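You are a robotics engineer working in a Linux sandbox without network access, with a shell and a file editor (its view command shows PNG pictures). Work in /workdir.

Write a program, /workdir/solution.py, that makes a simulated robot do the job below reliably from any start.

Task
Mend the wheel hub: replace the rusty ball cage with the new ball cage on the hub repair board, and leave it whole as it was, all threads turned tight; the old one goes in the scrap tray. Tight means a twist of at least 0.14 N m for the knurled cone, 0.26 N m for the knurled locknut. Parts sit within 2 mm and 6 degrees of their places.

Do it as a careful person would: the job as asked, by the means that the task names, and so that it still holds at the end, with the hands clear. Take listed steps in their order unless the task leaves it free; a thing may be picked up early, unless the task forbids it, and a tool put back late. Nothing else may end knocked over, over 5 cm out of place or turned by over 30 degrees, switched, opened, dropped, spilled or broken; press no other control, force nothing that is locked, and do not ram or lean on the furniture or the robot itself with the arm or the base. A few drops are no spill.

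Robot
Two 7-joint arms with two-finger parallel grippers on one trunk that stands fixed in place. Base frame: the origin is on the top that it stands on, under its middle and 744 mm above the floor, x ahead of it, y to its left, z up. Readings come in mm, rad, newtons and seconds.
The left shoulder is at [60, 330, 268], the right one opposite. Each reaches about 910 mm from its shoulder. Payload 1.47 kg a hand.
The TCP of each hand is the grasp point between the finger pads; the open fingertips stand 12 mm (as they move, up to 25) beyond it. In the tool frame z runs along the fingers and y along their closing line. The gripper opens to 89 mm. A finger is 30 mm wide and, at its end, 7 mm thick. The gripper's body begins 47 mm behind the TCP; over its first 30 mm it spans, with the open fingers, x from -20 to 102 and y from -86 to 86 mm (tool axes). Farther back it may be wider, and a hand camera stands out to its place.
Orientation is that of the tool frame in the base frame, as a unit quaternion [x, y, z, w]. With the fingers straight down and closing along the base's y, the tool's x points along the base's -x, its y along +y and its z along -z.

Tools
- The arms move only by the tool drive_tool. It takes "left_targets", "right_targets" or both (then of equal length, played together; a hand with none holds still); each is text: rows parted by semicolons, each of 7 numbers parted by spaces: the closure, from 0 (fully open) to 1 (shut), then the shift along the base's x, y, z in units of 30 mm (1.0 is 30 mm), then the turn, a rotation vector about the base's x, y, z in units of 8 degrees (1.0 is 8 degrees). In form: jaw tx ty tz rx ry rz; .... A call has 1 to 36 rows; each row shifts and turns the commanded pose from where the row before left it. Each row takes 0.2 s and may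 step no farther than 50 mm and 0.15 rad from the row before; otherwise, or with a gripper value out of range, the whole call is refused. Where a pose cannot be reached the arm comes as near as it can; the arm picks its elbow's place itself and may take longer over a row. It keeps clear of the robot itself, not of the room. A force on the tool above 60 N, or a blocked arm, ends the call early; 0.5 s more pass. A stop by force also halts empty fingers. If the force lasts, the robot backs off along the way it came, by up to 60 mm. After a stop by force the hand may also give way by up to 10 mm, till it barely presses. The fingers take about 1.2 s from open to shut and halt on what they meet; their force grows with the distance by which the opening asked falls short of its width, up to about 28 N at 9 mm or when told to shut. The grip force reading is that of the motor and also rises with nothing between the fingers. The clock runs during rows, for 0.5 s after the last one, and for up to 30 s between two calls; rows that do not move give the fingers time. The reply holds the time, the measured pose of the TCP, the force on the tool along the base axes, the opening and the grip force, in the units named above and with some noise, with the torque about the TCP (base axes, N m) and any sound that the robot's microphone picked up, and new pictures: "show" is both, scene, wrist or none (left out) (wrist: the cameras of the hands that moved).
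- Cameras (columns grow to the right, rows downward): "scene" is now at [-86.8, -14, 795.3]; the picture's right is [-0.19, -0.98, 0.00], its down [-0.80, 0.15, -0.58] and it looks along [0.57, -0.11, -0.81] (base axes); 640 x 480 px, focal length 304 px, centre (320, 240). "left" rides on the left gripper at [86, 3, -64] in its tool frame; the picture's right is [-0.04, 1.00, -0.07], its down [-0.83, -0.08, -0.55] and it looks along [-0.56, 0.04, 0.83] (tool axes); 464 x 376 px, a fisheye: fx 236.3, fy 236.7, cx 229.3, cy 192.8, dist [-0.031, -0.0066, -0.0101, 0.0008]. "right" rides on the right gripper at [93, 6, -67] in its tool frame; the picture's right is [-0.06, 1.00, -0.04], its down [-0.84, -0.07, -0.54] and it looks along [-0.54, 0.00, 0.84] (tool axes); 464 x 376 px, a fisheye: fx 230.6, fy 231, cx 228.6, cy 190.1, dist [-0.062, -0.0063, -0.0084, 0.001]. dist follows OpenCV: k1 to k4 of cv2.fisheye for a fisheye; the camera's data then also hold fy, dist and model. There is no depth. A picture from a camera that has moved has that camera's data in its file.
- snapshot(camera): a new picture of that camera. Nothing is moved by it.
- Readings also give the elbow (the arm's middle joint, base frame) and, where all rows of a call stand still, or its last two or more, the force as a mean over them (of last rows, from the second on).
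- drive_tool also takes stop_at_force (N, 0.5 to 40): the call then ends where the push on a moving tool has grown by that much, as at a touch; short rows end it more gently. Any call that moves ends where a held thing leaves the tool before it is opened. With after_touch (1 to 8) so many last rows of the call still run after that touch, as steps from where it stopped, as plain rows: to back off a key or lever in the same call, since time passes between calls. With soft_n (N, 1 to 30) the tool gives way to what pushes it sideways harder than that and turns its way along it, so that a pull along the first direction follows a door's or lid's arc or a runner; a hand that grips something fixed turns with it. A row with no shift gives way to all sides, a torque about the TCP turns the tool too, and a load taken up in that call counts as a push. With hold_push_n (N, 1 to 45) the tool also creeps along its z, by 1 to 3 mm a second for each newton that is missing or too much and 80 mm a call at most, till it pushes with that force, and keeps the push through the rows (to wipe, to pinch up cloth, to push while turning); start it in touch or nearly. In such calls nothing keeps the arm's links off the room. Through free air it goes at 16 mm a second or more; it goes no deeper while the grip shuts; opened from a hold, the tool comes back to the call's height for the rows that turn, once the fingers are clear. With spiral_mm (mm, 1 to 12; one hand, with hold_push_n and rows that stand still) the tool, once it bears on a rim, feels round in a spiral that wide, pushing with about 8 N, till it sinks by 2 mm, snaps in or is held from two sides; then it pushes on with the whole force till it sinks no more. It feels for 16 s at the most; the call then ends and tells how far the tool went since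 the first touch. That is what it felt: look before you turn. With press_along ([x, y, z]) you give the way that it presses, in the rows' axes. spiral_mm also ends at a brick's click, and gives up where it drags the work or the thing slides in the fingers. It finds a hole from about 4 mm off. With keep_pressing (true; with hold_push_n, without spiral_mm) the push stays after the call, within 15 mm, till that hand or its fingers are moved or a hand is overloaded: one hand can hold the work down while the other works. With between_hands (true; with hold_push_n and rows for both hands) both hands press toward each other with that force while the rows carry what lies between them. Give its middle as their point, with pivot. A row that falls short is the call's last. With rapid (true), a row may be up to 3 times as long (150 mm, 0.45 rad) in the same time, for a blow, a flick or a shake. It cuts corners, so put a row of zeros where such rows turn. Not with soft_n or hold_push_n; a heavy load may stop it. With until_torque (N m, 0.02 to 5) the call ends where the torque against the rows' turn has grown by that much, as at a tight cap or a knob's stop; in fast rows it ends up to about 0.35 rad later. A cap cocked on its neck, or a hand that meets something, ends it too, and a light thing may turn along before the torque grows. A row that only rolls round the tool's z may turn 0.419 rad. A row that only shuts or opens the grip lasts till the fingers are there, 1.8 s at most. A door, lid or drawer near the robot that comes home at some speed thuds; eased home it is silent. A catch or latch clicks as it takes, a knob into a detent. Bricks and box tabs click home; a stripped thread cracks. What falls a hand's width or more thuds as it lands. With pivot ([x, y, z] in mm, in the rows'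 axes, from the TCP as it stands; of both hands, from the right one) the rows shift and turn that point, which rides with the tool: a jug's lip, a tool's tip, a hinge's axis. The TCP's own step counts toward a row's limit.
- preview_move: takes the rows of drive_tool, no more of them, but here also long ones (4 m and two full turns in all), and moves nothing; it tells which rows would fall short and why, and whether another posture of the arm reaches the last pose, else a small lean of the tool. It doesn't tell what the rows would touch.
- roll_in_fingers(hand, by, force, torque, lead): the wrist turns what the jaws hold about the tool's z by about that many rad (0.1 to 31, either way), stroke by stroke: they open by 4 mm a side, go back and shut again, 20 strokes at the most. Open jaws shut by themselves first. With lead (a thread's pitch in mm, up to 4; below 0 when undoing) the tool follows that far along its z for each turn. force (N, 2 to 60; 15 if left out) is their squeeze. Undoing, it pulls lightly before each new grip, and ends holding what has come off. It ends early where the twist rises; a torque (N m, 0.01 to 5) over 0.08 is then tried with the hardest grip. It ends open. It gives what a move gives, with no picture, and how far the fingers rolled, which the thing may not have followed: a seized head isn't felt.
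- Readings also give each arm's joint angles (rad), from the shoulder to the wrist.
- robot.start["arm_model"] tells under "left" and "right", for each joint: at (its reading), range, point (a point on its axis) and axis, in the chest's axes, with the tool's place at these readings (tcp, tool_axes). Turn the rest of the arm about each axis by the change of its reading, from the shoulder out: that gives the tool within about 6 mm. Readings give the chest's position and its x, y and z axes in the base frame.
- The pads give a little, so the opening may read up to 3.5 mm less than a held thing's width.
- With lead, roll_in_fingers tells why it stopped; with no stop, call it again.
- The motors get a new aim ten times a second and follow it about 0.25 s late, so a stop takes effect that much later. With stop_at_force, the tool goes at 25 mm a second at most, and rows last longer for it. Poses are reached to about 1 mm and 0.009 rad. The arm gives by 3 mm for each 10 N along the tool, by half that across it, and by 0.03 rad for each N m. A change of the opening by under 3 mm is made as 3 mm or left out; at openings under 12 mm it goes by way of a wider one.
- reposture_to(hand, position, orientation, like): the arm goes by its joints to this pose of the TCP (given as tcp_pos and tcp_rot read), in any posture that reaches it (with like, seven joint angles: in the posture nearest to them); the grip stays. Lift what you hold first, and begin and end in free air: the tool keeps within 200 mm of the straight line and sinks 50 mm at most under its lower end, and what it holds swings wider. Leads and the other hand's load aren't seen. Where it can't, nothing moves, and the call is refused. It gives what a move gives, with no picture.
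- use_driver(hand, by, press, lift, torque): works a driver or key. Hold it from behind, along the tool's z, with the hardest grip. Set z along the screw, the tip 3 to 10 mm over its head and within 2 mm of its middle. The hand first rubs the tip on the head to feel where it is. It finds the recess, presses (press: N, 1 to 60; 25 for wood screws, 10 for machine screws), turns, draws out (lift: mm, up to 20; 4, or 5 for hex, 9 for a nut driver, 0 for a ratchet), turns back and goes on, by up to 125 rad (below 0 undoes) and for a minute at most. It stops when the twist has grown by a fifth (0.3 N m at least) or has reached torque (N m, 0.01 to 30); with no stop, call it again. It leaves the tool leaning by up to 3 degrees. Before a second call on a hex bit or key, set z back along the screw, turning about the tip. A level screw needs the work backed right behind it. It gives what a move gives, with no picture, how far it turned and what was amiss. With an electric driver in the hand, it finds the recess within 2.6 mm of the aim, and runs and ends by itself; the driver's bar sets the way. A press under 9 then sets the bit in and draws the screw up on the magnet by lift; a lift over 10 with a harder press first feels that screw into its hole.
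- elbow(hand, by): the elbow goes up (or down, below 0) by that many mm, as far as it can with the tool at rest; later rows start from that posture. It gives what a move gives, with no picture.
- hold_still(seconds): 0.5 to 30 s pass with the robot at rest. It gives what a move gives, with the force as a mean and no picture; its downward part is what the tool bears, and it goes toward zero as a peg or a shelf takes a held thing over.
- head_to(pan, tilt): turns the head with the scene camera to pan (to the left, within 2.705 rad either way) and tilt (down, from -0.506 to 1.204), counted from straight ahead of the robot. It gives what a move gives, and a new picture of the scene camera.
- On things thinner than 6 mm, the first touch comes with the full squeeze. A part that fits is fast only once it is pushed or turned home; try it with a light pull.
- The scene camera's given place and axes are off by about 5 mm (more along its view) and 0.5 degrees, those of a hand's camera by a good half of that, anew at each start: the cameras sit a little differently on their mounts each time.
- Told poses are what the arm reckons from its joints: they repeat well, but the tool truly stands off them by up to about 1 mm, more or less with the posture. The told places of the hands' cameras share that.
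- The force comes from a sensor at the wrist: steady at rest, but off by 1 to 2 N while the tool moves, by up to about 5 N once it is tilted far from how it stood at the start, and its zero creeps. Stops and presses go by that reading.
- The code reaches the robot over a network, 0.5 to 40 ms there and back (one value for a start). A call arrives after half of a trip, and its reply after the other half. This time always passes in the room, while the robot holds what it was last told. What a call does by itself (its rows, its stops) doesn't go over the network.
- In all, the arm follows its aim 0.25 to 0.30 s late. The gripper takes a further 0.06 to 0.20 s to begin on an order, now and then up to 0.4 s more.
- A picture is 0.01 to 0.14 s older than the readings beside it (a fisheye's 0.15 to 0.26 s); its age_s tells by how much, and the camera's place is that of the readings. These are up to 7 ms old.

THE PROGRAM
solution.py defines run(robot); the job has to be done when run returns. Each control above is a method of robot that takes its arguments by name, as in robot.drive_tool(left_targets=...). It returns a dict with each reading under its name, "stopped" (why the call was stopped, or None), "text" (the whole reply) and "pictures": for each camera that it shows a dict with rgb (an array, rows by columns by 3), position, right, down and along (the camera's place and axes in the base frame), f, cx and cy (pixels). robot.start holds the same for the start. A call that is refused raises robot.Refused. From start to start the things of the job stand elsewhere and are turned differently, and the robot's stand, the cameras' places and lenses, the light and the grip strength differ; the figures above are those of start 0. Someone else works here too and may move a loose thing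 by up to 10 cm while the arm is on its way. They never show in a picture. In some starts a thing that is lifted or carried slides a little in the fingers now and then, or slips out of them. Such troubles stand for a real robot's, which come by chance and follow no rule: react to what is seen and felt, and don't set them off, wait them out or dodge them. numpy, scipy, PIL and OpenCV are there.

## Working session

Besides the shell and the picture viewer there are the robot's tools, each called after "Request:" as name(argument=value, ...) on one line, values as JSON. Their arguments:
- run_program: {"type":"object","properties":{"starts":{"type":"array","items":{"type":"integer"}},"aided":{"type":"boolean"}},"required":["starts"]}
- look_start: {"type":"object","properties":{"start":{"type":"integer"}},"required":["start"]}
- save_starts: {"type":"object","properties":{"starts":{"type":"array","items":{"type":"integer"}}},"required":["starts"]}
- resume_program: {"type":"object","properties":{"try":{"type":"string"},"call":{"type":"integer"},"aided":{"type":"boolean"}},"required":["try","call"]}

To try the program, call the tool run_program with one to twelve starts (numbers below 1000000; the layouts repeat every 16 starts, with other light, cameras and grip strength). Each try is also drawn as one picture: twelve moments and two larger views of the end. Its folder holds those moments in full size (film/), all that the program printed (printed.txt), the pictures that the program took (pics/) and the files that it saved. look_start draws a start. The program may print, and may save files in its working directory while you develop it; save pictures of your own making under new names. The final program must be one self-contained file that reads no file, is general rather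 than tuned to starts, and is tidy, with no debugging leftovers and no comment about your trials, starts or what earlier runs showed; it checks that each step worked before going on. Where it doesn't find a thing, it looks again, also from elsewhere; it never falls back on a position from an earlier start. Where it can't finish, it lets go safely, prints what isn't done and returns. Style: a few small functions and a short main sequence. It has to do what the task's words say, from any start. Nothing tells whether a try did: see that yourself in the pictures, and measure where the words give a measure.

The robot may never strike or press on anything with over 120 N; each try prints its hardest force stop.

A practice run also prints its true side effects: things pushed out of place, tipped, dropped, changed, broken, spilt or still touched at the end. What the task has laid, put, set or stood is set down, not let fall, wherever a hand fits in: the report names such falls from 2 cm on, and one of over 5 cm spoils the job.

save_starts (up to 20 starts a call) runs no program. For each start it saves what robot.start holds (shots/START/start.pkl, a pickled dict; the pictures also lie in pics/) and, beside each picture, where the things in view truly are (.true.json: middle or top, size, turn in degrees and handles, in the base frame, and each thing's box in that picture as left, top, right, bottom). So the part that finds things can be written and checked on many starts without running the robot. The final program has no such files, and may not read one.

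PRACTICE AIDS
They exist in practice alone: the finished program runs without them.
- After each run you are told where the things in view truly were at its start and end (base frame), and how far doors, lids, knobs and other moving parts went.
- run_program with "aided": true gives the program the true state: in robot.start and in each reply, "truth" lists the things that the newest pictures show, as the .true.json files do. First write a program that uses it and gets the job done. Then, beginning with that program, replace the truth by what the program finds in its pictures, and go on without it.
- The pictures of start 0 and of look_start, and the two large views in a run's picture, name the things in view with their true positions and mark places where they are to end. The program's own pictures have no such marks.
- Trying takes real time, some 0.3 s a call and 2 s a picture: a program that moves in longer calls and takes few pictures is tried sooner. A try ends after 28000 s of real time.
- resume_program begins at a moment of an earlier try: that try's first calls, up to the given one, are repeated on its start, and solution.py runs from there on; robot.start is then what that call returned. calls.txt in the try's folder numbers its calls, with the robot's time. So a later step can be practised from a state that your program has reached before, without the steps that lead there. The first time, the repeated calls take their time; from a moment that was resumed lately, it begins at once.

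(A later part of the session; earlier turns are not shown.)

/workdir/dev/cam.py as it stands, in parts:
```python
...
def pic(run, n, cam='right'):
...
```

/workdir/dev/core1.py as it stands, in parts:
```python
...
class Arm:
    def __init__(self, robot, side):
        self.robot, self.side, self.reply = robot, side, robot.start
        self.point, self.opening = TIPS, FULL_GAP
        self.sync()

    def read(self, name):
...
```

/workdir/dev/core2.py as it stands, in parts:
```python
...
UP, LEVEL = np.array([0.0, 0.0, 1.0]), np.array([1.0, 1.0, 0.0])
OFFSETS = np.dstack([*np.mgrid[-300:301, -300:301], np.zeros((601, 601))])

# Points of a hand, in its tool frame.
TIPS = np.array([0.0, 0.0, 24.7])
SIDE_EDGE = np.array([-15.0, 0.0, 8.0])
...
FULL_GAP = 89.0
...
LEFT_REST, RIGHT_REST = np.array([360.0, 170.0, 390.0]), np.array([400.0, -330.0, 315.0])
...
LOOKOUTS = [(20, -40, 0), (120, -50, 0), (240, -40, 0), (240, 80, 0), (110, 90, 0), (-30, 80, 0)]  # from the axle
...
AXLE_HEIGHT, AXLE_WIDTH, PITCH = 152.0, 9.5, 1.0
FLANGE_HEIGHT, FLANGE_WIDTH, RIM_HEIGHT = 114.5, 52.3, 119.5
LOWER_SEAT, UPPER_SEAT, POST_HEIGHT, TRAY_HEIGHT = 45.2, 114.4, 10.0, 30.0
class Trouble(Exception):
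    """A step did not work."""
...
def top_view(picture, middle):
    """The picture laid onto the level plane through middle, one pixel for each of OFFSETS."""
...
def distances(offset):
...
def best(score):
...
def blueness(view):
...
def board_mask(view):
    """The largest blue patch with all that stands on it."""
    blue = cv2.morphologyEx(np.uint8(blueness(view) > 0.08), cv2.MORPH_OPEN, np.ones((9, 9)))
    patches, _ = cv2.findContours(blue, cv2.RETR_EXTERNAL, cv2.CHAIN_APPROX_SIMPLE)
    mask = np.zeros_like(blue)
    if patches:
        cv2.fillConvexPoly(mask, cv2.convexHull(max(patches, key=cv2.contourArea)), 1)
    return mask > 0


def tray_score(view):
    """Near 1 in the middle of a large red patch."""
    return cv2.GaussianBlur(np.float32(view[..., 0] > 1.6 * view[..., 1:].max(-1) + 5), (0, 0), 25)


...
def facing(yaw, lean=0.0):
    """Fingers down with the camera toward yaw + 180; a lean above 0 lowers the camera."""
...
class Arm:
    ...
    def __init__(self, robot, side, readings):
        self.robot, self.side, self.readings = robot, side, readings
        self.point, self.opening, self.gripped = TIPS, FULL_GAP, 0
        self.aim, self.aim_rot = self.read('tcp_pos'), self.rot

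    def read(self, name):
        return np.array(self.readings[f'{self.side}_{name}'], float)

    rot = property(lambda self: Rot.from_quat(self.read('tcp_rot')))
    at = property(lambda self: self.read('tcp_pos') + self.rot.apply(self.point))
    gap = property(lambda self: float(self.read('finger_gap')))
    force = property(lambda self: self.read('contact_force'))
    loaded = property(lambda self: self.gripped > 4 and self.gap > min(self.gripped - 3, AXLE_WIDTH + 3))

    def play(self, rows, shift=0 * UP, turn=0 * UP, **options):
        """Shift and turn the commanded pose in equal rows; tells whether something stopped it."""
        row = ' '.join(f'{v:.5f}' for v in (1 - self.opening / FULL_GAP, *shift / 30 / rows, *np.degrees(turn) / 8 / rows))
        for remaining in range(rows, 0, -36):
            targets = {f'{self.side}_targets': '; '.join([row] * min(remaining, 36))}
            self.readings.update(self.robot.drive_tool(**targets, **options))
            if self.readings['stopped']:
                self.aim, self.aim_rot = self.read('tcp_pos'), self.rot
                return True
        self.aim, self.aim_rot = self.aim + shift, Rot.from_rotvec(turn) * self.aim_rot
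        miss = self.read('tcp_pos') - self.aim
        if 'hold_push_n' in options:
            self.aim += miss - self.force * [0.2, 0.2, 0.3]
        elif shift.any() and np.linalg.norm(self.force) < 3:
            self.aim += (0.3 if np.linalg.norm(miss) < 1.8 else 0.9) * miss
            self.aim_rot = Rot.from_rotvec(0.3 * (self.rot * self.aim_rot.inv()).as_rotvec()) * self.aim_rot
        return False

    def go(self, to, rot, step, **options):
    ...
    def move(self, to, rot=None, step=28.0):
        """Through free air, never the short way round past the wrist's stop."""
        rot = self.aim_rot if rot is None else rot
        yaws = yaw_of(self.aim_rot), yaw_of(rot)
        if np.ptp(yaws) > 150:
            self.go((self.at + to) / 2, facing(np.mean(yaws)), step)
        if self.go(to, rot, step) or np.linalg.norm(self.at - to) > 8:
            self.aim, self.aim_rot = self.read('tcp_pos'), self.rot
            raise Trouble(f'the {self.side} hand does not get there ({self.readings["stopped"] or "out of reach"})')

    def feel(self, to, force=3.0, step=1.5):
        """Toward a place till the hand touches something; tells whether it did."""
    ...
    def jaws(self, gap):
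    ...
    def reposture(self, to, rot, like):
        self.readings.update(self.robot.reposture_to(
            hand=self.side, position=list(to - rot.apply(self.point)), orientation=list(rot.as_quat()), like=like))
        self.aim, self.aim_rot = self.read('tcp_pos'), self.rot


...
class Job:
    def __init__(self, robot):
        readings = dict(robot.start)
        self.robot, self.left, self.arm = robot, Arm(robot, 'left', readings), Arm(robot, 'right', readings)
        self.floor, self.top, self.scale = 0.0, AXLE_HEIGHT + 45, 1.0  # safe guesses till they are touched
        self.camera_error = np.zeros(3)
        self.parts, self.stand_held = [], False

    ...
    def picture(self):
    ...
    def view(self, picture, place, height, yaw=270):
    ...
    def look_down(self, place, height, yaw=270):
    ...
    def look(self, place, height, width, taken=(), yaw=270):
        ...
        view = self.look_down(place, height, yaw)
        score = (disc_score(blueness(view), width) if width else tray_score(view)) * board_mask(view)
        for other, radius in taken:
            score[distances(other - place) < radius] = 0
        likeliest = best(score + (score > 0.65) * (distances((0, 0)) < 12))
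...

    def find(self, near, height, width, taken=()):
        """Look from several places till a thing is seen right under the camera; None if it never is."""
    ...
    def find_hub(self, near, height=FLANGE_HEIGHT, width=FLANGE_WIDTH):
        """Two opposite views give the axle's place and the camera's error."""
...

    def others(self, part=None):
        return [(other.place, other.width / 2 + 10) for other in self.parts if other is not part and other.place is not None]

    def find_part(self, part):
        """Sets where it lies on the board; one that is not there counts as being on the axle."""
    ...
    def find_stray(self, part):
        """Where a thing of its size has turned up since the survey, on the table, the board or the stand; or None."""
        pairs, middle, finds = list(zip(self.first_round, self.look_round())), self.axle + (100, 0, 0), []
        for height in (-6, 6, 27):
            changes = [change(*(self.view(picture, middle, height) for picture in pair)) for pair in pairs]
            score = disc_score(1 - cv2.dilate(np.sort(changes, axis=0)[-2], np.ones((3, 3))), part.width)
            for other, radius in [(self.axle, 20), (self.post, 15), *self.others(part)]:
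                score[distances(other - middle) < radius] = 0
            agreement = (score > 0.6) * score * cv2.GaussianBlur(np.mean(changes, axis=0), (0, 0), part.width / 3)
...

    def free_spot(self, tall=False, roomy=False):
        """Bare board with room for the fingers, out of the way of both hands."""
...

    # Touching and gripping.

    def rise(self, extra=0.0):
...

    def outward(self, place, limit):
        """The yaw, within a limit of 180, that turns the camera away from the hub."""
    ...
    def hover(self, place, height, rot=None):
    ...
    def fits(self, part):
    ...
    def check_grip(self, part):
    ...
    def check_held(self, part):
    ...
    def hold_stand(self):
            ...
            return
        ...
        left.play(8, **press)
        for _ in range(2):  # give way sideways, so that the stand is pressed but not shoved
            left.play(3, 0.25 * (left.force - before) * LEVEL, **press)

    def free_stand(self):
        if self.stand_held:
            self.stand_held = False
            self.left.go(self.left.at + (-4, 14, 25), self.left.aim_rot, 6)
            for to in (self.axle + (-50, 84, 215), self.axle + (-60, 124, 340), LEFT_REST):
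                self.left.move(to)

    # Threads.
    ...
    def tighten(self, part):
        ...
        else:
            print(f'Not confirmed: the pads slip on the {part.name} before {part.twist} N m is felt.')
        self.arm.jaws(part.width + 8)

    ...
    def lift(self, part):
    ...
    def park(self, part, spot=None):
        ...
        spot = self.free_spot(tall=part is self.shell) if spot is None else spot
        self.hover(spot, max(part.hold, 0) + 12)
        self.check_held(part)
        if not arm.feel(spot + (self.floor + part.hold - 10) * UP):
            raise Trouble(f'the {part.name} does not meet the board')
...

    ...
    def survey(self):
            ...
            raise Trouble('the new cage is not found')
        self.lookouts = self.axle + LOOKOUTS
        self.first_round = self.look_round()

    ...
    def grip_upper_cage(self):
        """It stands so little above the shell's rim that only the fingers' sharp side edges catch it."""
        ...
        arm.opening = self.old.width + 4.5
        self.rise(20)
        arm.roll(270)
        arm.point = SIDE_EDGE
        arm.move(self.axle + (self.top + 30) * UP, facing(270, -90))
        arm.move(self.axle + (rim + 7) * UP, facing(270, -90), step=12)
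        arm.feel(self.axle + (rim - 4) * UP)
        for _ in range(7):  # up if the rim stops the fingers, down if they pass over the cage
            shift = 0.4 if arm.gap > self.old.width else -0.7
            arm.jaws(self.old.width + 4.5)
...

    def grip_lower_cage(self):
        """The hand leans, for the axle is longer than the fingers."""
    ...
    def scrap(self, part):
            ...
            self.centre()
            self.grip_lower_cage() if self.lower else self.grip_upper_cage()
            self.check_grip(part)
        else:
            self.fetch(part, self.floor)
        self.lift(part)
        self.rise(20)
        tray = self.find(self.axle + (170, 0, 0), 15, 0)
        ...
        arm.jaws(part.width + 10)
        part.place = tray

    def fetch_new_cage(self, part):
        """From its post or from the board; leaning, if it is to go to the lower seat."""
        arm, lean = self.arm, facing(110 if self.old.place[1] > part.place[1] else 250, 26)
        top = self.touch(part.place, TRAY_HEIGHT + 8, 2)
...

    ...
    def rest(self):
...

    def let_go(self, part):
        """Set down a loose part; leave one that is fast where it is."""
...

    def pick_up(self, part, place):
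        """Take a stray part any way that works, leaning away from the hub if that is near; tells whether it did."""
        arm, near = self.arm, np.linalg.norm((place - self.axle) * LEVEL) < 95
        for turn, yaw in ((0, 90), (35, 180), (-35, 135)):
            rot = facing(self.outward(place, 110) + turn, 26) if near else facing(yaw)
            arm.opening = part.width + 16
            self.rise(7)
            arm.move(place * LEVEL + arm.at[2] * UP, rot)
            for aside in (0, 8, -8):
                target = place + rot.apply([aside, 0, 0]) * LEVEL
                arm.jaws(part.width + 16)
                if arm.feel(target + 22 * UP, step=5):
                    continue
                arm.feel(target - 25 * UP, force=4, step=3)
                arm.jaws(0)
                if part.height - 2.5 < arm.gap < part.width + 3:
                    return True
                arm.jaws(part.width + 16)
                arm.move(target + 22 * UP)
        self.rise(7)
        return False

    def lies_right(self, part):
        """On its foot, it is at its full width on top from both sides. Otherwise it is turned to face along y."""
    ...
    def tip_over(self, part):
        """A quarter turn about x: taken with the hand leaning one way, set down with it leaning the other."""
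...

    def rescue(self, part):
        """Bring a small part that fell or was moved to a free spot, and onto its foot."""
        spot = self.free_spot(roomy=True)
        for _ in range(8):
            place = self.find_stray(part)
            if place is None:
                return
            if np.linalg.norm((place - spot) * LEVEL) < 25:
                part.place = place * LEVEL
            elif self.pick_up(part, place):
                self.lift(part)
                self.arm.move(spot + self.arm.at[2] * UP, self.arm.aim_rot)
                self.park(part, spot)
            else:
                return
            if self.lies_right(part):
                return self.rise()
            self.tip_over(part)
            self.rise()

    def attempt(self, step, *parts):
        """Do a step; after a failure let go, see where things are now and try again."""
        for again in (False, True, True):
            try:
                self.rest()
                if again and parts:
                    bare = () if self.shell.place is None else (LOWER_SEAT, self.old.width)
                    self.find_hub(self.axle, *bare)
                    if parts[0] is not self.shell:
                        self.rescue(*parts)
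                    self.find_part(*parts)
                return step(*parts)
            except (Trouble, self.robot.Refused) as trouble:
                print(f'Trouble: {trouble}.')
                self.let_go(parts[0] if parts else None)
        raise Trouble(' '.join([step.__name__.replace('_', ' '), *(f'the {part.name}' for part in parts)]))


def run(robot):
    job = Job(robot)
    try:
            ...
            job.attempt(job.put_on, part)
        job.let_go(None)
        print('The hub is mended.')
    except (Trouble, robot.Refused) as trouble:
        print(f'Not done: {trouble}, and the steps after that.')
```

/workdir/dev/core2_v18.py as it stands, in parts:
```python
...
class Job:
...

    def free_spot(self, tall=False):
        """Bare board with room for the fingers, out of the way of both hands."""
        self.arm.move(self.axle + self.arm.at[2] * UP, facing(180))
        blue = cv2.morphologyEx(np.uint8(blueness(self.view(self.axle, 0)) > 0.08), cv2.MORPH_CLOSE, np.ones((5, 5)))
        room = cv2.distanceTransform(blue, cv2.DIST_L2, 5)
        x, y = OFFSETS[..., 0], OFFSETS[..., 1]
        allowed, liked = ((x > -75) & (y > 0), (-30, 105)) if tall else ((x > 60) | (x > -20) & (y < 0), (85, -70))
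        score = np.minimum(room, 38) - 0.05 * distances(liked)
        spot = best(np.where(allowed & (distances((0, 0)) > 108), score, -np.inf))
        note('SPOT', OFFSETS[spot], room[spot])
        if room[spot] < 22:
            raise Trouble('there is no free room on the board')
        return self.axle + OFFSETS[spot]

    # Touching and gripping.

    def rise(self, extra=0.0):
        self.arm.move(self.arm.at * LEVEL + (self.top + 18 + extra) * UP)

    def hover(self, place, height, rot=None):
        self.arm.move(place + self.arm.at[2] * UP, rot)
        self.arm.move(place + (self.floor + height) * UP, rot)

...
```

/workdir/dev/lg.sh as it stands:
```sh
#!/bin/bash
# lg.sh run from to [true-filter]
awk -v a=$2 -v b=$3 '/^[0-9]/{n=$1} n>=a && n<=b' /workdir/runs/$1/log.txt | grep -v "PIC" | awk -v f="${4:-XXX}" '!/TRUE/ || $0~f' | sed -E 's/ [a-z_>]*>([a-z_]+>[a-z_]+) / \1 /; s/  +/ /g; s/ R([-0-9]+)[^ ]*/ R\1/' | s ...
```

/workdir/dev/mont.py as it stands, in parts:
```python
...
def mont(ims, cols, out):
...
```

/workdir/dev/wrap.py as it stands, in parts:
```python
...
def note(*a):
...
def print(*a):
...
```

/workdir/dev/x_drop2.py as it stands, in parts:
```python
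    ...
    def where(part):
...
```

```bash
cd /workdir && ls runs | tail -30 && python3 dev/res.py $(ls runs | grep ^021_ | grep -v png)
```

```text
018_start21
018_start23
018_start25
018_start26
018_start27
018_start28
018_start29
018_start30
018_start33
018_start40
019_start12
019_start20
019_start26
019_start33
020_start12
020_start20
020_start26
020_start33
021_start0
021_start1
021_start10
021_start11
021_start13
021_start14
021_start4
021_start5
021_start6
021_start7
021_start8
021_start9
== 021_start0  @296 S0.56(457,-269,14) L25.5 L25.2
   => locknut 275 [110 -32 5] tilt 180 -> [111 36 5] tilt 180 [111 36 0] 100
 @396 S0.77(504,-273,14) L26.9 L26.9
   => cone 375 [157 -36 8] tilt 0 -> [111 -18 8] tilt 0 [111 -19 0] 82
 @481 S0.77(497,-271,14) L14.7 @535 S0.60(455,-270,14) L26.2 L15.0 @577 S0.65(453,-287,14) L26.2 L26.2
   => cone 460 [150 -35 8] tilt 180 -> [112 -12 8] tilt 0 [111 -11 0] 238
== 021_start1 
   => shell 0.35561808421020014 ['ball cage', [187, -20, 13], 0, 'hub shell', [ 12, 130, 24], 90, 'ball cage', [128, 222, -9], 0, 'rusty ball cage', [-0, -0, 45], 0]
== 021_start10  @290 S0.73(411,-246,7) L22.0 L22.0
   => locknut 269 [ 83 -32 4] tilt 180 -> [147 74 4] tilt 180 [146 74 0] 76
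 @373 S0.62(527,2,-4) L22.8 L22.8
   => cone 352 [198 218 -3] tilt 38 -> [110 28 6] tilt 0 [109 28 0] 94
 @465 S0.76(424,-200,7) L12.7 @517 S0.76(492,-191,7) L12.7 @555 S0.76(475,-191,7) L12.7 @593 S0.61(474,-215,7) L23.2 L13.2
   => cone 628 trouble the right hand does not get there stopped in row 2 right hand: the held thing left the tool; the commanded pose is now the measured one
 @660 S0.67(493,-192,7) L23.2 L13.2 @718 S0.77(443,-203,7) L22.8 L22.8
   => cone 639 [163 24 12] tilt 90 -> [111 12 6] tilt 0 [110 13 0] 141
== 021_start11  @258 !he fingers do not get hold of the {part.nam
== 021_start13  @303 S0.58(395,-241,37) L23.3 L23.3
   => locknut 282 [ 33 -23 24] tilt 0 -> [111 -4 4] tilt 0 [112 -5 0] 75
 @386 S0.64(449,-284,16) L0.0 @440 S0.73(416,-295,16) L13.3 @492 S0.50(492,-290,16) L24.1 L13.7 @534 S0.27(471,-305,16) L13.7 @594 S0.51(472,-276,4) L0.0 @660 S0.72(509,-309,16) L23.7 L23.7
   => cone 365 [ 89 -67 7] tilt 180 -> [141 -48 15] tilt 0 [141 -49 0] 522
 @745 S0.75(498,-264,16) L13.3 @799 S0.58(485,-333,16) L24.1 L13.7 @841 S0.62(482,-372,4) L13.3 @895 S0.59(490,-333,16) L24.1 L13.7 @937 S0.62(489,-348,16) L24.1 L24.1
   => cone 724 [139 -47 7] tilt 180 -> [131 -92 7] tilt 0 [216 -92 0] 377
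 @1012 !the fingers do not get hold of the cone. @1051 S0.57(576,-311,16) L0.0 @1105 S0.49(471,-298,16) L24.1 L0.0 @1169 S0.53(447,-310,4) L0.0 @1230 S0.49(469,-300,16) L15.5 @1284 S0.63(497,-271,16) L0.0 @1350 S0.67(469,-314,16) L24.1 L14.4 @1408 S0.64(472,-288,16) L13.3 @1446 S0.56(485,-373,4) L0.0 @1525 !the fingers do not get hold of the cone. @1564 S0.56(470,-279,4) L0.0 @1618 S0.55(440,-315,16) L24.4 L14.1 @1676 S0.67(498,-332,16) L23.7 L24.1 @1826 !the spacer does not go onto the axle. @1876 S0.67(452,-280,16) L15.2 L18.9 @1934 S0.67(496,-326,16) L7.8 @1972 S0.67(494,-343,16) L17.0 L17.0
== 021_start14  @284 S0.63(417,-271,13) L22.8 L22.8
   => locknut 263 [100 -49 4] tilt 180 -> [124 107 4] tilt 180 [124 107 0] 82
 @369 S0.54(356,-202,34) L23.6 L23.6
   => cone 348 [35 19 26] tilt 0 -> [132 52 7] tilt 0 [131 52 0] 72
 @452 S0.70(415,-170,13) L23.9 L20.3 @510 S0.63(448,-284,13) L13.1 @548 S0.54(444,-309,13) L23.2 L13.1 @606 S0.57(448,-282,13) L0.0 @644 S0.70(475,-197,13) L23.2 L23.2
   => cone 431 [96 49 12] tilt 90 -> [130 -45 7] tilt 0 [130 -45 0] 371
== 021_start4 
   => locknut 260 trouble the left hand does not get there out of reach
 @292 S0.17(429,58,4)
   => locknut 295 trouble the right hand does not get there stopped in row 5 left hand: the force on the tool passed its limit at 71 N the readings are from after the stop hand on the other arm; the commanded pose is now the measured one
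 @297 !n row 4 (right hand): the arm was blocked (
== 021_start5  @297 S0.72(415,-275,14) L0.0
   => locknut 326 trouble the right hand does not get there stopped in row 2 right hand: the held thing left the tool; the commanded pose is now the measured one
 @358 S0.66(477,-225,14) L0.0
   => locknut 414 trouble the right hand does not get there stopped in row 2 right hand: the held thing left the tool; the commanded pose is now the measured one
== 021_start6  @123 !the locknut sticks. @162 S0.00(124,-506,0) @396 S0.66(372,-250,11)
   => locknut 375 [ 51 -43 4] tilt 180 -> [ 49 -41 4] tilt 180 [ 49 -40 0] 127
 @517 S0.78(453,-223,11) L0.0 @571 S0.81(392,-96,11) L13.3 @625 S0.67(435,-205,11) L24.1 L13.6 @667 S0.72(434,-219,11) L24.1 L24.1
   => cone 496 [130 -15 7] tilt 180 -> [111 25 7] tilt 0 [111 26 0] 314
 @752 S0.76(462,-172,11)
   => cone 731 [140 35 7] tilt 180 -> [139 33 7] tilt 180 [138 34 0] 115
 @992 !rmed: the pads slip on the cone before 0.14 @1038 !the spacer does not go onto the axle. @1088 S0.67(421,-271,11) L17.1 L17.1 @1197 !the spacer did not get to its seat. @1232 S0.68(423,-269,11) L17.1 L17.1 @1304 !the spacer does not go onto the axle. @1319 !p.__name__.replace('_', ' '), *(f'the {part
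== 021_start7  @296 S0.59(389,-214,32) L25.1 L25.1
   => locknut 275 [ 41 -11 25] tilt 0 -> [111 -18 4] tilt 0 [109 -17 0] 78
 @379 S0.66(439,-177,11) L14.8 @431 S0.50(503,-211,11) L25.8 L25.8
   => cone 358 [93 27 13] tilt 90 -> [152 -8 8] tilt 0 [150 -7 0] 127
 @500 S0.49(468,-195,11) L14.1 @554 S0.76(462,-131,11) L14.4 @592 S0.71(458,-151,11) L25.8 L14.8 @634 S0.72(456,-166,11) L25.8 L25.5
   => cone 479 [117 7 12] tilt 159 -> [107 36 8] tilt 0 [105 36 0] 249
== 021_start8  @315 S0.65(400,-342,14) L25.2 L25.2
   => locknut 294 [ 80 -87 4] tilt 180 -> [110 98 4] tilt 180 [110 97 0] 82
 @400 S0.60(451,-304,14) L25.5 L28.0 @458 S0.56(538,-394,14) L26.9 L15.0 @500 S0.52(535,-421,2) L14.3 @554 S0.52(542,-392,14) L26.2 L14.7 @596 S0.53(543,-407,14) L25.9 L25.9
   => cone 379 [132 -50 10] tilt 38 -> [ 217 -115 7] tilt 0 [ 215 -116 0] 377
 @681 S0.62(567,-357,14) L14.3 @735 S0.52(432,-326,14) L25.9 L14.7 @777 S0.51(424,-340,14) L25.9 L25.9
   => cone 660 [ 249 -103 7] tilt 180 -> [111 -49 7] tilt 0 [109 -48 0] 225
== 021_start9  @310 S0.46(419,-160,35)
   => locknut 321 trouble the right hand does not get there out of reach
 @364 S0.45(448,-225,14) L23.9 L8.0 @422 S0.45(493,-220,35) L24.8 L25.2
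   => locknut 343 [111 -49 12] tilt 90 -> [147 -47 10] tilt 150 [143 -47 0] 139
 @494 S0.74(487,-152,14) L14.1 @567 S0.48(446,-207,14) L24.8 L14.1 @609 S0.54(442,-227,14) L24.8 L24.8
   => cone 473 [148 21 7] tilt 180 -> [111 -11 7] tilt 0 [109 -12 0] 261
 @694 S0.77(461,-165,14) L14.1 @748 S0.49(454,-225,14) L25.2 L14.1 @806 S0.54(447,-217,14) L24.8 L24.8
   => cone 673 [123 10 7] tilt 180 -> [106 -43 7] tilt 0 [104 -43 0] 227
 @948 !the fingers do not get hold of the spacer. @987 S0.49(590,-107,35) @1025 !the right hand does not get there (stopped @1060 S0.53(478,-65,35) @1152 !the fingers do not get hold of the spacer. @1156 !p.__name__.replace('_', ' '), *(f'the {part
```

```bash
cd /workdir && cat dev/cam.py dev/mont.py; sed -n 1,80p dev/exp.py; grep -n "PIC" runs/021_start13/log.txt | awk '{print $1,$4}' | tr '\n' ' ' | cut -c1-1500
```

```text
import numpy as np, cv2, pickle, json, glob
from scipy.spatial.transform import Rotation as Rot
np.set_printoptions(suppress=True, precision=2, linewidth=200)
def project(pic, P):
    P = np.asarray(P, float)
    q = (P - pic['position']) @ np.array([pic['right'], pic['down'], pic['along']]).T
    if pic.get('model') == 'fisheye':
        r = np.hypot(q[..., 0], q[..., 1]) + 1e-9
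        t = np.arctan2(r, q[..., 2]); k = pic['dist']
        s = t * (1 + k[0] * t**2 + k[1] * t**4 + k[2] * t**6 + k[3] * t**8) / r
    else: s = 1 / q[..., 2]
    return np.stack([pic['cx'] + pic['f'] * s * q[..., 0], pic['cy'] + pic.get('fy', pic['f']) * s * q[..., 1]], -1)
def sample(pic, P):
    uv = project(pic, P).astype(np.float32)
    return cv2.remap(pic['rgb'], uv[..., 0], uv[..., 1], cv2.INTER_CUBIC)
def load(f):
    d = pickle.load(open(f, 'rb')); return list(d['pictures'].values())[0], d
def pic(run, n, cam='right'):
    d = pickle.load(open(glob.glob(f'/workdir/runs/{run}/p{n:03d}_{cam}.pkl')[0], 'rb'))
    p = d['pic']; p['rgb'] = cv2.imdecode(p['rgb'], 1); p['state'] = d['state']; p['truth'] = d['truth']; p['who'] = d['who']
    return p
import sys, pickle, numpy as np, cv2
def load(f):
    if f.endswith('.pkl'):
        d = pickle.load(open(f, 'rb'))
        if 'pic' in d: return cv2.imdecode(d['pic']['rgb'], 1)[:, :, ::-1]
        return list(d['pictures'].values())[0]['rgb'][:, :, ::-1]
    return cv2.imread(f)
def mont(ims, cols, out):
    h = max(i.shape[0] for i in ims); w = max(i.shape[1] for i in ims)
    rows = -(-len(ims) // cols)
    M = np.zeros((rows * h, cols * w, 3), np.uint8)
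    for k, i in enumerate(ims):
        M[(k // cols) * h:(k // cols) * h + i.shape[0], (k % cols) * w:(k % cols) * w + i.shape[1]] = i
    cv2.imwrite(out, M)
if __name__ == '__main__':
    out, cols, sc = sys.argv[1], int(sys.argv[2]), float(sys.argv[3])
    ims = []
    for f in sys.argv[4:]:
        box = None
        if ':' in f:
            f, b = f.split(':'); box = list(map(int, b.split(',')))
        i = load(f)
        if box: i = i[box[1]:box[3], box[0]:box[2]]
        ims.append(cv2.resize(np.ascontiguousarray(i), None, fx=sc, fy=sc, interpolation=cv2.INTER_CUBIC))
    mont(ims, cols, out)

def run(robot):
    job = Job(robot); arm = job.arm; left = job.left
    T = {t['name']: t for t in robot.start['truth']}
    st = T['axle stand']; job.axle = np.array([*st['centre'][:2], 0.]); job.floor, job.top = st['foot_top_z']; k = job.k = st['size'][2] / 152
    top = job.floor + 146.6 * k + 0.5
    left.move(left.at * [1, 1, 0] + 380 * UP); left.move(np.array([360, 100, 390.0]))
    arm.reply = robot.reposture_to(hand='right', position=[400, -330, 340], orientation=list(facing(180).as_quat()), like=[0, -0.5, 0, 2.1, 0, 1.5, 0]); arm.sync()
    job.hold_stand()
    arm.opening = 36
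    arm.move(job.axle + (top + 15) * UP, facing(180))
    job.axle = job.pinch(job.axle, top - 10, 24.1 * k, (90, 180), 10)
    def yaws():
        job.picture(); return [t['yaw'] for t in _state['truth'] if 'knurled' in t['name'] or 'stand' in t['name']]
    def take(depth=10):
        arm.jaws(34); arm.move(job.axle + (top - depth) * UP, facing(180), step=8); arm.jaws(0)
    def twist(way, n, by=2.0):
        out = []
        for i in range(n):
            arm.play(np.zeros(3), way * np.radians(by) * UP, 1); out.append(abs(round(arm.read('torque')[2] * 100)))
            if out[-1] > 58: break
        return ' '.join(map(str, out))
    note('RES yaw', round(k, 3), arm.gap, yaws())
    note('RES grip', twist(1, 12, 2.5), yaws())
    def trial(name, tilt, lean, push):
        arm.point = TIPS
        arm.jaws(34); arm.move(job.axle + (job.top + 5) * UP, facing(150), step=8); arm.jaws(13)
        arm.feel(job.axle + (top - 4) * UP); face = arm.at[2]
        arm.move(job.axle + (job.top + 5) * UP, facing(150), step=8); arm.jaws(24 if tilt else 13)
        pose = lambda yaw: facing(yaw, lean) * Rot.from_euler('x', tilt, degrees=True)
        if tilt: arm.point = TIPS + [0, -3.6 * k + 2.7 * np.sin(np.radians(tilt)), -7 * np.sin(np.radians(tilt))]
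        arm.move(job.axle + (job.top + 5) * UP, pose(150), step=8)
        arm.move(job.axle + (face + 0.5) * UP, pose(150), step=3, stop_at_force=4)
        arm.jaws(0); g = arm.gap; f0 = arm.force
        arm.play(-11 * UP, np.zeros(3), 5)
        for i in range(2): arm.play(-0.3 * (push - arm.force[2]) * UP, np.zeros(3), 2)
        out = []
        def turn(by, n): arm.play(np.zeros(3), np.radians(by) * UP, n, pivot=list(arm.rot.apply(arm.point))); out.append('%.2f' % arm.read('torque')[2])
        for i in range(8): turn(4, 1)
        note('RES', name, g, f0, *out, arm.force, arm.gap, yaws()); out.clear()
        for i in range(3): turn(32, 4)
        note('RES  ', *out, arm.force, arm.gap, yaws(), arm.at - job.axle)
        arm.play(15 * UP, np.zeros(3), 5); arm.jaws(26); arm.sync()
        arm.move(arm.at + 10 * UP, step=5)
    trial('flat', 0, 0, 52)
    trial('lean', 0, 4, 52)
    trial('tilt', 14, 0, 52)
    trial('both', 14, 4, 52)
15:6 survey>find_board 19:9 hub>find>look>look_down>picture_over>picture 23:12 hub>find>look>look_down>picture_over>picture 28:16 find_hub>look>look_down>picture_over>picture 36:23 survey>free_spot>picture 45:30 vey>find>look>look_down>picture_over>picture 49:33 vey>find>look>look_down>picture_over>picture 53:36 survey>look_round>picture_over>picture 56:39 survey>look_round>picture_over>picture 59:42 survey>look_round>picture_over>picture 62:45 survey>look_round>picture_over>picture 65:48 survey>look_round>picture_over>picture 68:51 survey>look_round>picture_over>picture 188:141 take_off>park>free_spot>picture 234:175 take_off>park>free_spot>picture 325:241 take_off>park>free_spot>picture 342:253 art>find>look>look_down>picture_over>picture 374:278 hub>find>look>look_down>picture_over>picture 379:282 find_hub>look>look_down>picture_over>picture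 383:285 drop>rescue>free_spot>picture 387:288 e>find_stray>look_round>picture_over>picture 390:291 e>find_stray>look_round>picture_over>picture 393:294 e>find_stray>look_round>picture_over>picture 396:297 e>find_stray>look_round>picture_over>picture 399:300 e>find_stray>look_round>picture_over>picture 402:303 e>find_stray>look_round>picture_over>picture 445:333 art>find>look>look_down>picture_over>picture 454:340 art>find>look>look_down>picture_over>picture 482:361 hub>find>look>look_down>picture_over>picture 487:365 find_hub>look>look_down>picture_over>picture 491:368 drop>rescue>free_spot>picture 495:371 e>find_stray>look_round>pictu
```

```bash
cd /workdir && cat > /tmp/tv.py <<'E'
import sys; sys.path.insert(0,'/workdir/dev')
import numpy as np, cv2, re
from cam import pic
import core2 as c
from mont import mont
ims=[]
for r in ['021_start13','021_start5','021_start6','021_start9','021_start8','021_start10']:
    L=open(f'/workdir/runs/{r}/log.txt').read().split('\n')
    n=[int(l.split()[0]) for l in L if 'PIC' in l and 'rescue>free_spot' in l][0]
    p=pic(r,n)
    ax=np.array([t['centre'] for t in p['truth'] if t['name']=='axle stand'][0])*[1,1,0]
    v=c.top_view(p,ax+(80,0,8))
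    ims.append(np.uint8(v[::-1,::-1,::-1])[50:550,70:530])
mont(ims,3,'/tmp/a.png')
E
python3 /tmp/tv.py
```

```text
(no output)
```

View /tmp/a.png

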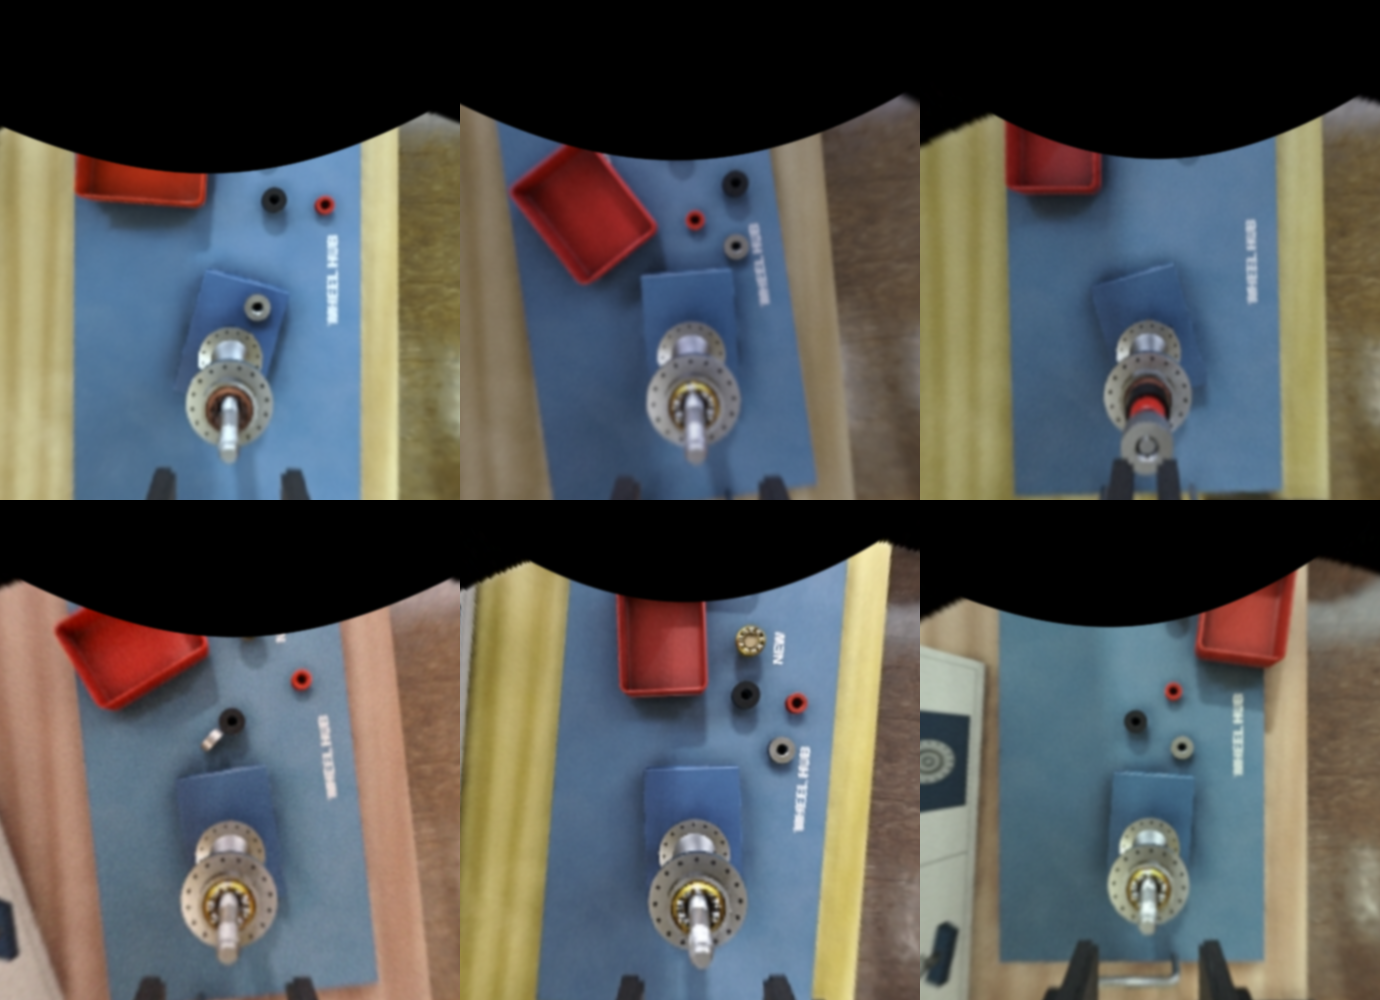

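```bash
cd /workdir && cp dev/core2.py dev/core2_v21.py && cat > /tmp/ed.py <<'E'
s=open('/workdir/dev/core2.py').read()
def rep(a,b):
    global s
    assert s.count(a)==1,(s.count(a),a)
    s=s.replace(a,b)
# 1. aim
rep('''    loaded = property(lambda self: self.gripped > 4 and self.gap > min(self.gripped - 3, AXLE_WIDTH + 3))
''','''    loaded = property(lambda self: self.gripped > 4 and self.gap > min(self.gripped - 3, AXLE_WIDTH + 3))
    emptied = property(lambda self: self.gripped > 4 and not self.loaded)

    def sync(self):
        self.aim, self.aim_rot = self.read('tcp_pos'), self.rot
''')
rep('''        self.point, self.opening, self.gripped = TIPS, FULL_GAP, 0
        self.aim, self.aim_rot = self.read('tcp_pos'), self.rot
''','''        self.point, self.opening, self.gripped = TIPS, FULL_GAP, 0
        self.sync()
''')
rep("def play(self, rows, shift=0 * UP, turn=0 * UP, **options):","def play(self, rows, shift=0 * UP, turn=0 * UP, free=False, **options):")
rep('''                self.aim, self.aim_rot = self.read('tcp_pos'), self.rot
                return True''','''                self.sync()
                return True''')
rep("elif shift.any() and np.linalg.norm(self.force) < 3:","elif free or shift.any() and np.linalg.norm(self.force) < 3:")
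rep('''        if self.go(to, rot, step) or np.linalg.norm(self.at - to) > 8:
            self.aim, self.aim_rot = self.read('tcp_pos'), self.rot
            raise Trouble(f'the {self.side} hand does not get there ({self.readings["stopped"] or "out of reach"})')
''','''        for _ in range(2):
            if self.go(to, rot, step, free=True):
                raise Trouble(self.readings['stopped'])
            if np.linalg.norm(self.at - to) < 8:
                return
            self.sync()
        raise Trouble(f'the {self.side} hand does not reach {np.round(to)}')
''')
rep('''like=like))
        self.aim, self.aim_rot = self.read('tcp_pos'), self.rot
''','''like=like))
        self.sync()
''')
rep('''            self.stand_held = False
            self.left.go(self.left.at + (-4, 14, 25), self.left.aim_rot, 6)
            for to in (self.axle + (-50, 84, 215), self.axle + (-60, 124, 340), LEFT_REST):
                self.left.move(to)
''','''            self.left.go(self.left.at + (-4, 14, 25), self.left.aim_rot, 6, free=True)
            for to in (self.axle + (-50, 84, 215), self.axle + (-60, 124, 340), LEFT_REST):
                self.left.move(to)
            self.stand_held = False
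''')
rep("self.parts, self.stand_held = [], False","self.parts, self.doubts = [], []\n        self.stand_held = self.old_out = False")
rep("other.width / 2 + 10)","other.width / 2 + 4)")
# tray
rep('''            for other, radius in [(self.axle, 20), (self.post, 15), *self.others(part)]:
''','''            for other, radius in taken:
''')
rep('''self.axle + (100, 0, 0), []
''','''self.axle + (100, 0, 0), []
        taken = [(self.axle, 20), (self.post, 15), (self.tray, 50 if part is self.old else 0), *self.others(part)]
''')
rep('''    def others(self, part=None):''','''    def find_tray(self):
        tray = self.find(self.axle + (170, 0, 0), TRAY_HEIGHT / 2, 0)
        if tray is None:
            raise Trouble('the scrap tray is not found')
        self.tray = tray

    def others(self, part=None):''')
rep('''        self.lookouts = self.axle + LOOKOUTS
''','''        self.find_tray()
        self.lookouts = self.axle + LOOKOUTS
''')
rep('''            self.grip_lower_cage() if self.lower else self.grip_upper_cage()
            self.check_grip(part)
''','''            self.grip_lower_cage() if self.lower else self.grip_upper_cage()
            if self.old_out and not self.fits(part):
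                self.doubts.append('the rusty cage fell, and is seen nowhere outside the tray')
                return arm.jaws(FLANGE_WIDTH + 15)
            self.check_grip(part)
''')
rep('''        self.rise(20)
        tray = self.find(self.axle + (170, 0, 0), 15, 0)
        if tray is None:
            raise Trouble('the scrap tray is not found')
        self.hover(tray, 42, facing(270, -40) if arm.point is SIDE_EDGE else facing(180, 5))
        self.check_held(part)
        arm.feel(tray + (self.floor - 5) * UP, step=3)
''','''        self.rise(20)
        self.old_out = True
        self.find_tray()
        self.hover(self.tray, 42, facing(270, -40) if arm.point is SIDE_EDGE else facing(180, 5))
        self.check_held(part)
        arm.feel(self.tray + (self.floor - 5) * UP, step=3)
''')
rep("        part.place = tray\n","        part.place = self.tray\n")
rep("110 if self.old.place[1] > part.place[1]","110 if self.tray[1] > part.place[1]")
rep("print(f'Not confirmed: the pads slip on the {part.name} before {part.twist} N m is felt.')","self.doubts.append(f'the pads slip on the {part.name} before {part.twist} N m is felt')")
a=s.index("    def pick_up(self"); b=s.index("    def lies_right(self")
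s=s[:a]+'''    def pick_up(self, part, place):
        """Take a stray part any way that works, leaning away from the hub if that is near."""
        arm, near = self.arm, np.linalg.norm((place - self.axle) * LEVEL) < 95
        for turn, yaw in ((0, 90), (30, 180), (-30, 135), (60, 225), (-60, 110)):
            rot = facing(self.outward(place, 100) + turn, 26) if near else facing(yaw)
            arm.opening = part.width + 16
            self.rise(7)
            arm.move(place * LEVEL + arm.at[2] * UP, rot)
            for aside in (0, 8, -8):
                target = place + rot.apply([aside, 0, 0]) * LEVEL
                arm.move(target + 45 * UP)
                arm.feel(target - 25 * UP, force=4, step=4)
                if arm.at[2] < place[2] + 15:
                    arm.play(1, 1.5 * UP)
                    arm.jaws(0)
                    if part.height - 2.5 < arm.gap < part.width + 5:
                        return
                    arm.jaws(part.width + 16)
                arm.move(arm.at * LEVEL + (place[2] + 45) * UP)
        raise Trouble(f'the {part.name} cannot be picked up where it lies')

'''+s[b:]
a=s.index("    def rescue(self"); b=s.index("def run(robot)")
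s=s[:a]+'''    def rescue(self, part):
        """Bring a small part that fell to a free spot in front of the hub, and onto its foot."""
        spot, astray = self.free_spot(roomy=True), False
        for _ in range(14):
            place = self.find_stray(part)
            if place is None:
                return
            part.place = place * LEVEL
            astray = place[0] < self.axle[0] + 100 or np.linalg.norm(part.place - spot) > (45 if astray else 20)
            if astray:
                self.pick_up(part, place)
                self.lift(part)
                self.park(part, spot)
            elif self.lies_right(part):
                return self.rise()
            else:
                self.tip_over(part)
                self.rise()
        raise Trouble(f'the {part.name} does not come to lie on its foot')

    def find_again(self, part, fell):
        bare = () if self.shell.place is None else (LOWER_SEAT, self.old.width)
        self.find_hub(self.axle, *bare)
        if fell and part is not self.shell:
            self.rescue(part)
        self.find_part(part)

    def attempt(self, step, *parts):
        """Do a step; after a failure let go, see where things are now and try again."""
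        fell = False
        for failures in range(5):
            try:
                self.rest()
                if failures and parts:
                    self.find_again(*parts, fell or failures > 1)
                return step(*parts)
            except (Trouble, self.robot.Refused) as trouble:
                print(f'Trouble: {trouble}.')
                fell = self.arm.emptied
                self.let_go(*parts)
        raise Trouble(' '.join([step.__name__.replace('_', ' '), *(f'the {part.name}' for part in parts)]))


'''+s[b:]
rep("def let_go(self, part):","def let_go(self, part=None):")
rep('''        job.let_go(None)
        print('The hub is mended.')
''','''        job.let_go()
        print('The hub is together again.', *(f'Not confirmed: {doubt}.' for doubt in job.doubts))
''')
open('/workdir/dev/core2.py','w').write(s)
E
python3 /tmp/ed.py && grep -n "SPOT" runs/021_start*/log.txt | awk -F'SPOT' '{print $2}' | awk '{print $(NF)}' | cut -c1-2 | tr '\n' ' '; echo; dev/lg.sh 021_start5 300 326 locknut 150 | tail -24
```

```text
38 38 37 38 56 40 34 37 37 37 31 54 38 38 38 38 60 47 41 46 38 38 38 38 38 38 38 38 32 35 35 36 36 38 41 38 38 37 38 47 44 39 38 38 38 38 46 38 38 38 35 29 28 38 60 38 38 38 35 35 52 37 60 38 60 38 38 38 38 38 32 33 34 40 38 37 37 35 33 44 38 38 38 37 33 37 33 35 25 53 51 
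310 park>jaws 486.5,-215.8,38.2 R151 F0.2,-0.4,-0.1 g37.4/0.1 
311 rise>move 486,-216.1,198.8 R151 F0.1,-0.5,-0.2 g37.4/0.1 
312 hover>move 477.3,-210,201.4 R-90 F0.1,-0.2,0.1 g37.4/0.1 
313 hover>move 477.7,-209.8,68.1 R-90 F0.2,-0.5,-0.3 g37.4/0.1 
314 pinch>jaws 477.5,-209.7,68.5 R-90 F0.1,-0.5,0 g37.4/0 
315 pinch>roll 477.5,-209.7,68.5 R-90 F0.3,-0.4,-0.1 g37.4/0.1 
316 lies_right>pinch 478.5,-209.7,41.2 R-90 F0.1,-0.2,0.9 g37.4/0.1 row 7: TOUCH
317 pinch>jaws 477.5,-209.8,41.1 R-90 F0,-0.2,1.1 g0/20.6 
 locknut 483 -211 13 tilt 180
# LIES 270 0.0
318 lies_right>roll 477.7,-209.9,41.3 R179 F0.3,-0.7,-0.1 g0/21 
 locknut 482 -212 13 tilt 180
319 lies_right>jaws 477.7,-209.9,41.3 R-179 F0.1,-0.8,-0.1 g36.6/0 
 locknut 482 -223 13 tilt 180
320 lies_right>move 476.5,-211,78.6 R-179 F0.2,-0.8,0.1 g36.6/0.1 
321 hover>move 476.6,-211.2,78.4 R-89 F0.2,-0.7,-0.1 g36.6/0 
322 hover>move 476.6,-211.1,78.3 R-90 F0.2,-0.6,-0.2 g36.6/0.1 
323 tip_over>move 476.2,-225.5,70.2 R-90 F0,-0.8,-0.5 g36.6/0.1 
324 tip_over>feel 477.8,-225.4,37.4 R-90 F0.2,-0.8,0.6 g36.6/0 row 14: TOUCH
325 tip_over>jaws 478.1,-225.1,38.3 R-89 F0.4,-0.2,2.1 g0/21.9 
 locknut 477 -225 13 tilt 180
326 tip_over>move 477.2,-225.2,77.3 R-90 F-0.1,-0.7,-0.2 g0/22.8 row 2: the held thing left the tool; the commanded pose is now the measured one
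 locknut 477 -226 13 tilt 180
# RESULT locknut 326 trouble the right hand does not get there (stopped in row 2 (right hand): the held thing left the tool; the commanded pose is now
```

```bash
cd /workdir && cat > /tmp/ed.py <<'E'
s=open('/workdir/dev/core2.py').read()
def rep(a,b):
    global s
    assert s.count(a)==1,(s.count(a),a)
    s=s.replace(a,b)
rep("(self.tray, 50 if part is self.old else 0)","(self.tray, 50 if self.old_out else 0)")
rep('''def tray_score(view):''','''def clearance(bare):
    """How far each point is from anything but bare board."""
    return cv2.distanceTransform(cv2.morphologyEx(np.uint8(bare), cv2.MORPH_CLOSE, np.ones((5, 5))), cv2.DIST_L2, 5)


def tray_score(view):''')
a=s.index("    def free_spot(self"); b=s.index("    # Touching and gripping.")
s=s[:a]+'''    def free_spot(self, tall=False):
        """Bare board with room for the fingers, out of the way of both hands."""
        self.arm.move(self.axle + self.arm.at[2] * UP, facing(180))
        room = clearance(blueness(self.view(self.picture(), self.axle, 0, 180)) > BLUE)
        x, y = OFFSETS[..., 0], OFFSETS[..., 1]
        allowed, liked = ((x > -75) & (y > 0), (-30, 105)) if tall else ((x > 60) | (x > -20) & (y < 0), (85, -70))
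        spot = best(np.where(allowed & (distances((0, 0)) > 108), np.minimum(room, 38) - 0.05 * distances(liked), -np.inf))
        note('SPOT', OFFSETS[spot], room[spot])
        if room[spot] < 22:
            raise Trouble('there is no free room on the board')
        return self.axle + OFFSETS[spot]

    def roomy_spot(self, stray):
        """The place in front of the hub where a stray part would have the most room."""
        middle = self.axle + (150, 0, 0)
        apart = distances(stray - middle)
        room = clearance((blueness(self.look_down(middle, 0)) > BLUE) | (apart < 20))
        spot = best(np.where(OFFSETS[..., 0] > -35, np.minimum(room, 60) - 0.05 * apart, -np.inf))
        note('ROOMY', OFFSETS[spot], room[spot])
        return middle + OFFSETS[spot]

'''+s[b:]
rep("blueness(view) > 0.08","blueness(view) > BLUE")
rep('''np.zeros((601, 601))])
''','''np.zeros((601, 601))])
BLUE = 0.08
''')
rep('''        spot, astray = self.free_spot(roomy=True), False
''','''        astray = False
''')
rep('''            part.place = place * LEVEL
''','''            part.place, spot = place * LEVEL, self.roomy_spot(place)
''')
rep('''        self.hover(spot, max(part.hold, 0) + 12)
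        self.check_held(part)
        if not arm.feel(spot + (self.floor + part.hold - 10) * UP):''','''        self.hover(spot, max(part.hold, 0) + 20)
        self.check_held(part)
        if not arm.feel(spot + (self.floor + part.hold - 10) * UP, step=2):''')
open('/workdir/dev/core2.py','w').write(s)
E
python3 /tmp/ed.py && cat > /tmp/tv.py <<'E'
import sys; sys.path.insert(0,'/workdir/dev')
import numpy as np, cv2, re
from cam import pic
import core2 as c
from mont import mont
ims=[]
for r in ['021_start13','021_start5','021_start6','021_start9','021_start8','021_start10','021_start14','021_start0']:
    L=open(f'/workdir/runs/{r}/log.txt').read().split('\n')
    ns=[int(l.split()[0]) for l in L if 'PIC' in l and 'find_stray' in l]
    k=1 if r.endswith('6') else 0
    p=pic(r,ns[6*k+1])
    st=[[float(x) for x in re.findall(r'-?[0-9.]+',l)] for l in L if l.startswith('# STRAY')][3*k:3*k+3]
    stray=np.array(max(st,key=lambda v:v[1])[2:])
    ax=np.array([t['centre'] for t in p['truth'] if t['name']=='axle stand'][0])*[1,1,0]
    mid=ax+(150,0,8)
    v=c.top_view(p,mid); apart=c.distances(stray-mid)
    room=c.clearance((c.blueness(v)>.08)|(apart<20))
    spot=c.best(np.where(c.OFFSETS[...,0]>-35,np.minimum(room,60)-0.05*apart,-np.inf))
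    v=np.uint8(v).copy(); cv2.circle(v,(int(spot[1]),int(spot[0])),int(room[spot]),(255,255,0),1); print(r,room[spot])
    ims.append(v[::-1,::-1,::-1][120:480,120:480])
mont(ims,4,'/tmp/a.png')
E
python3 /tmp/tv.py
```

```text
021_start13 51.0
021_start5 48.13799
021_start6 60.316288
021_start9 58.131786
021_start8 60.119385
021_start10 60.575195
021_start14 53.95349
021_start0 58.134888
```

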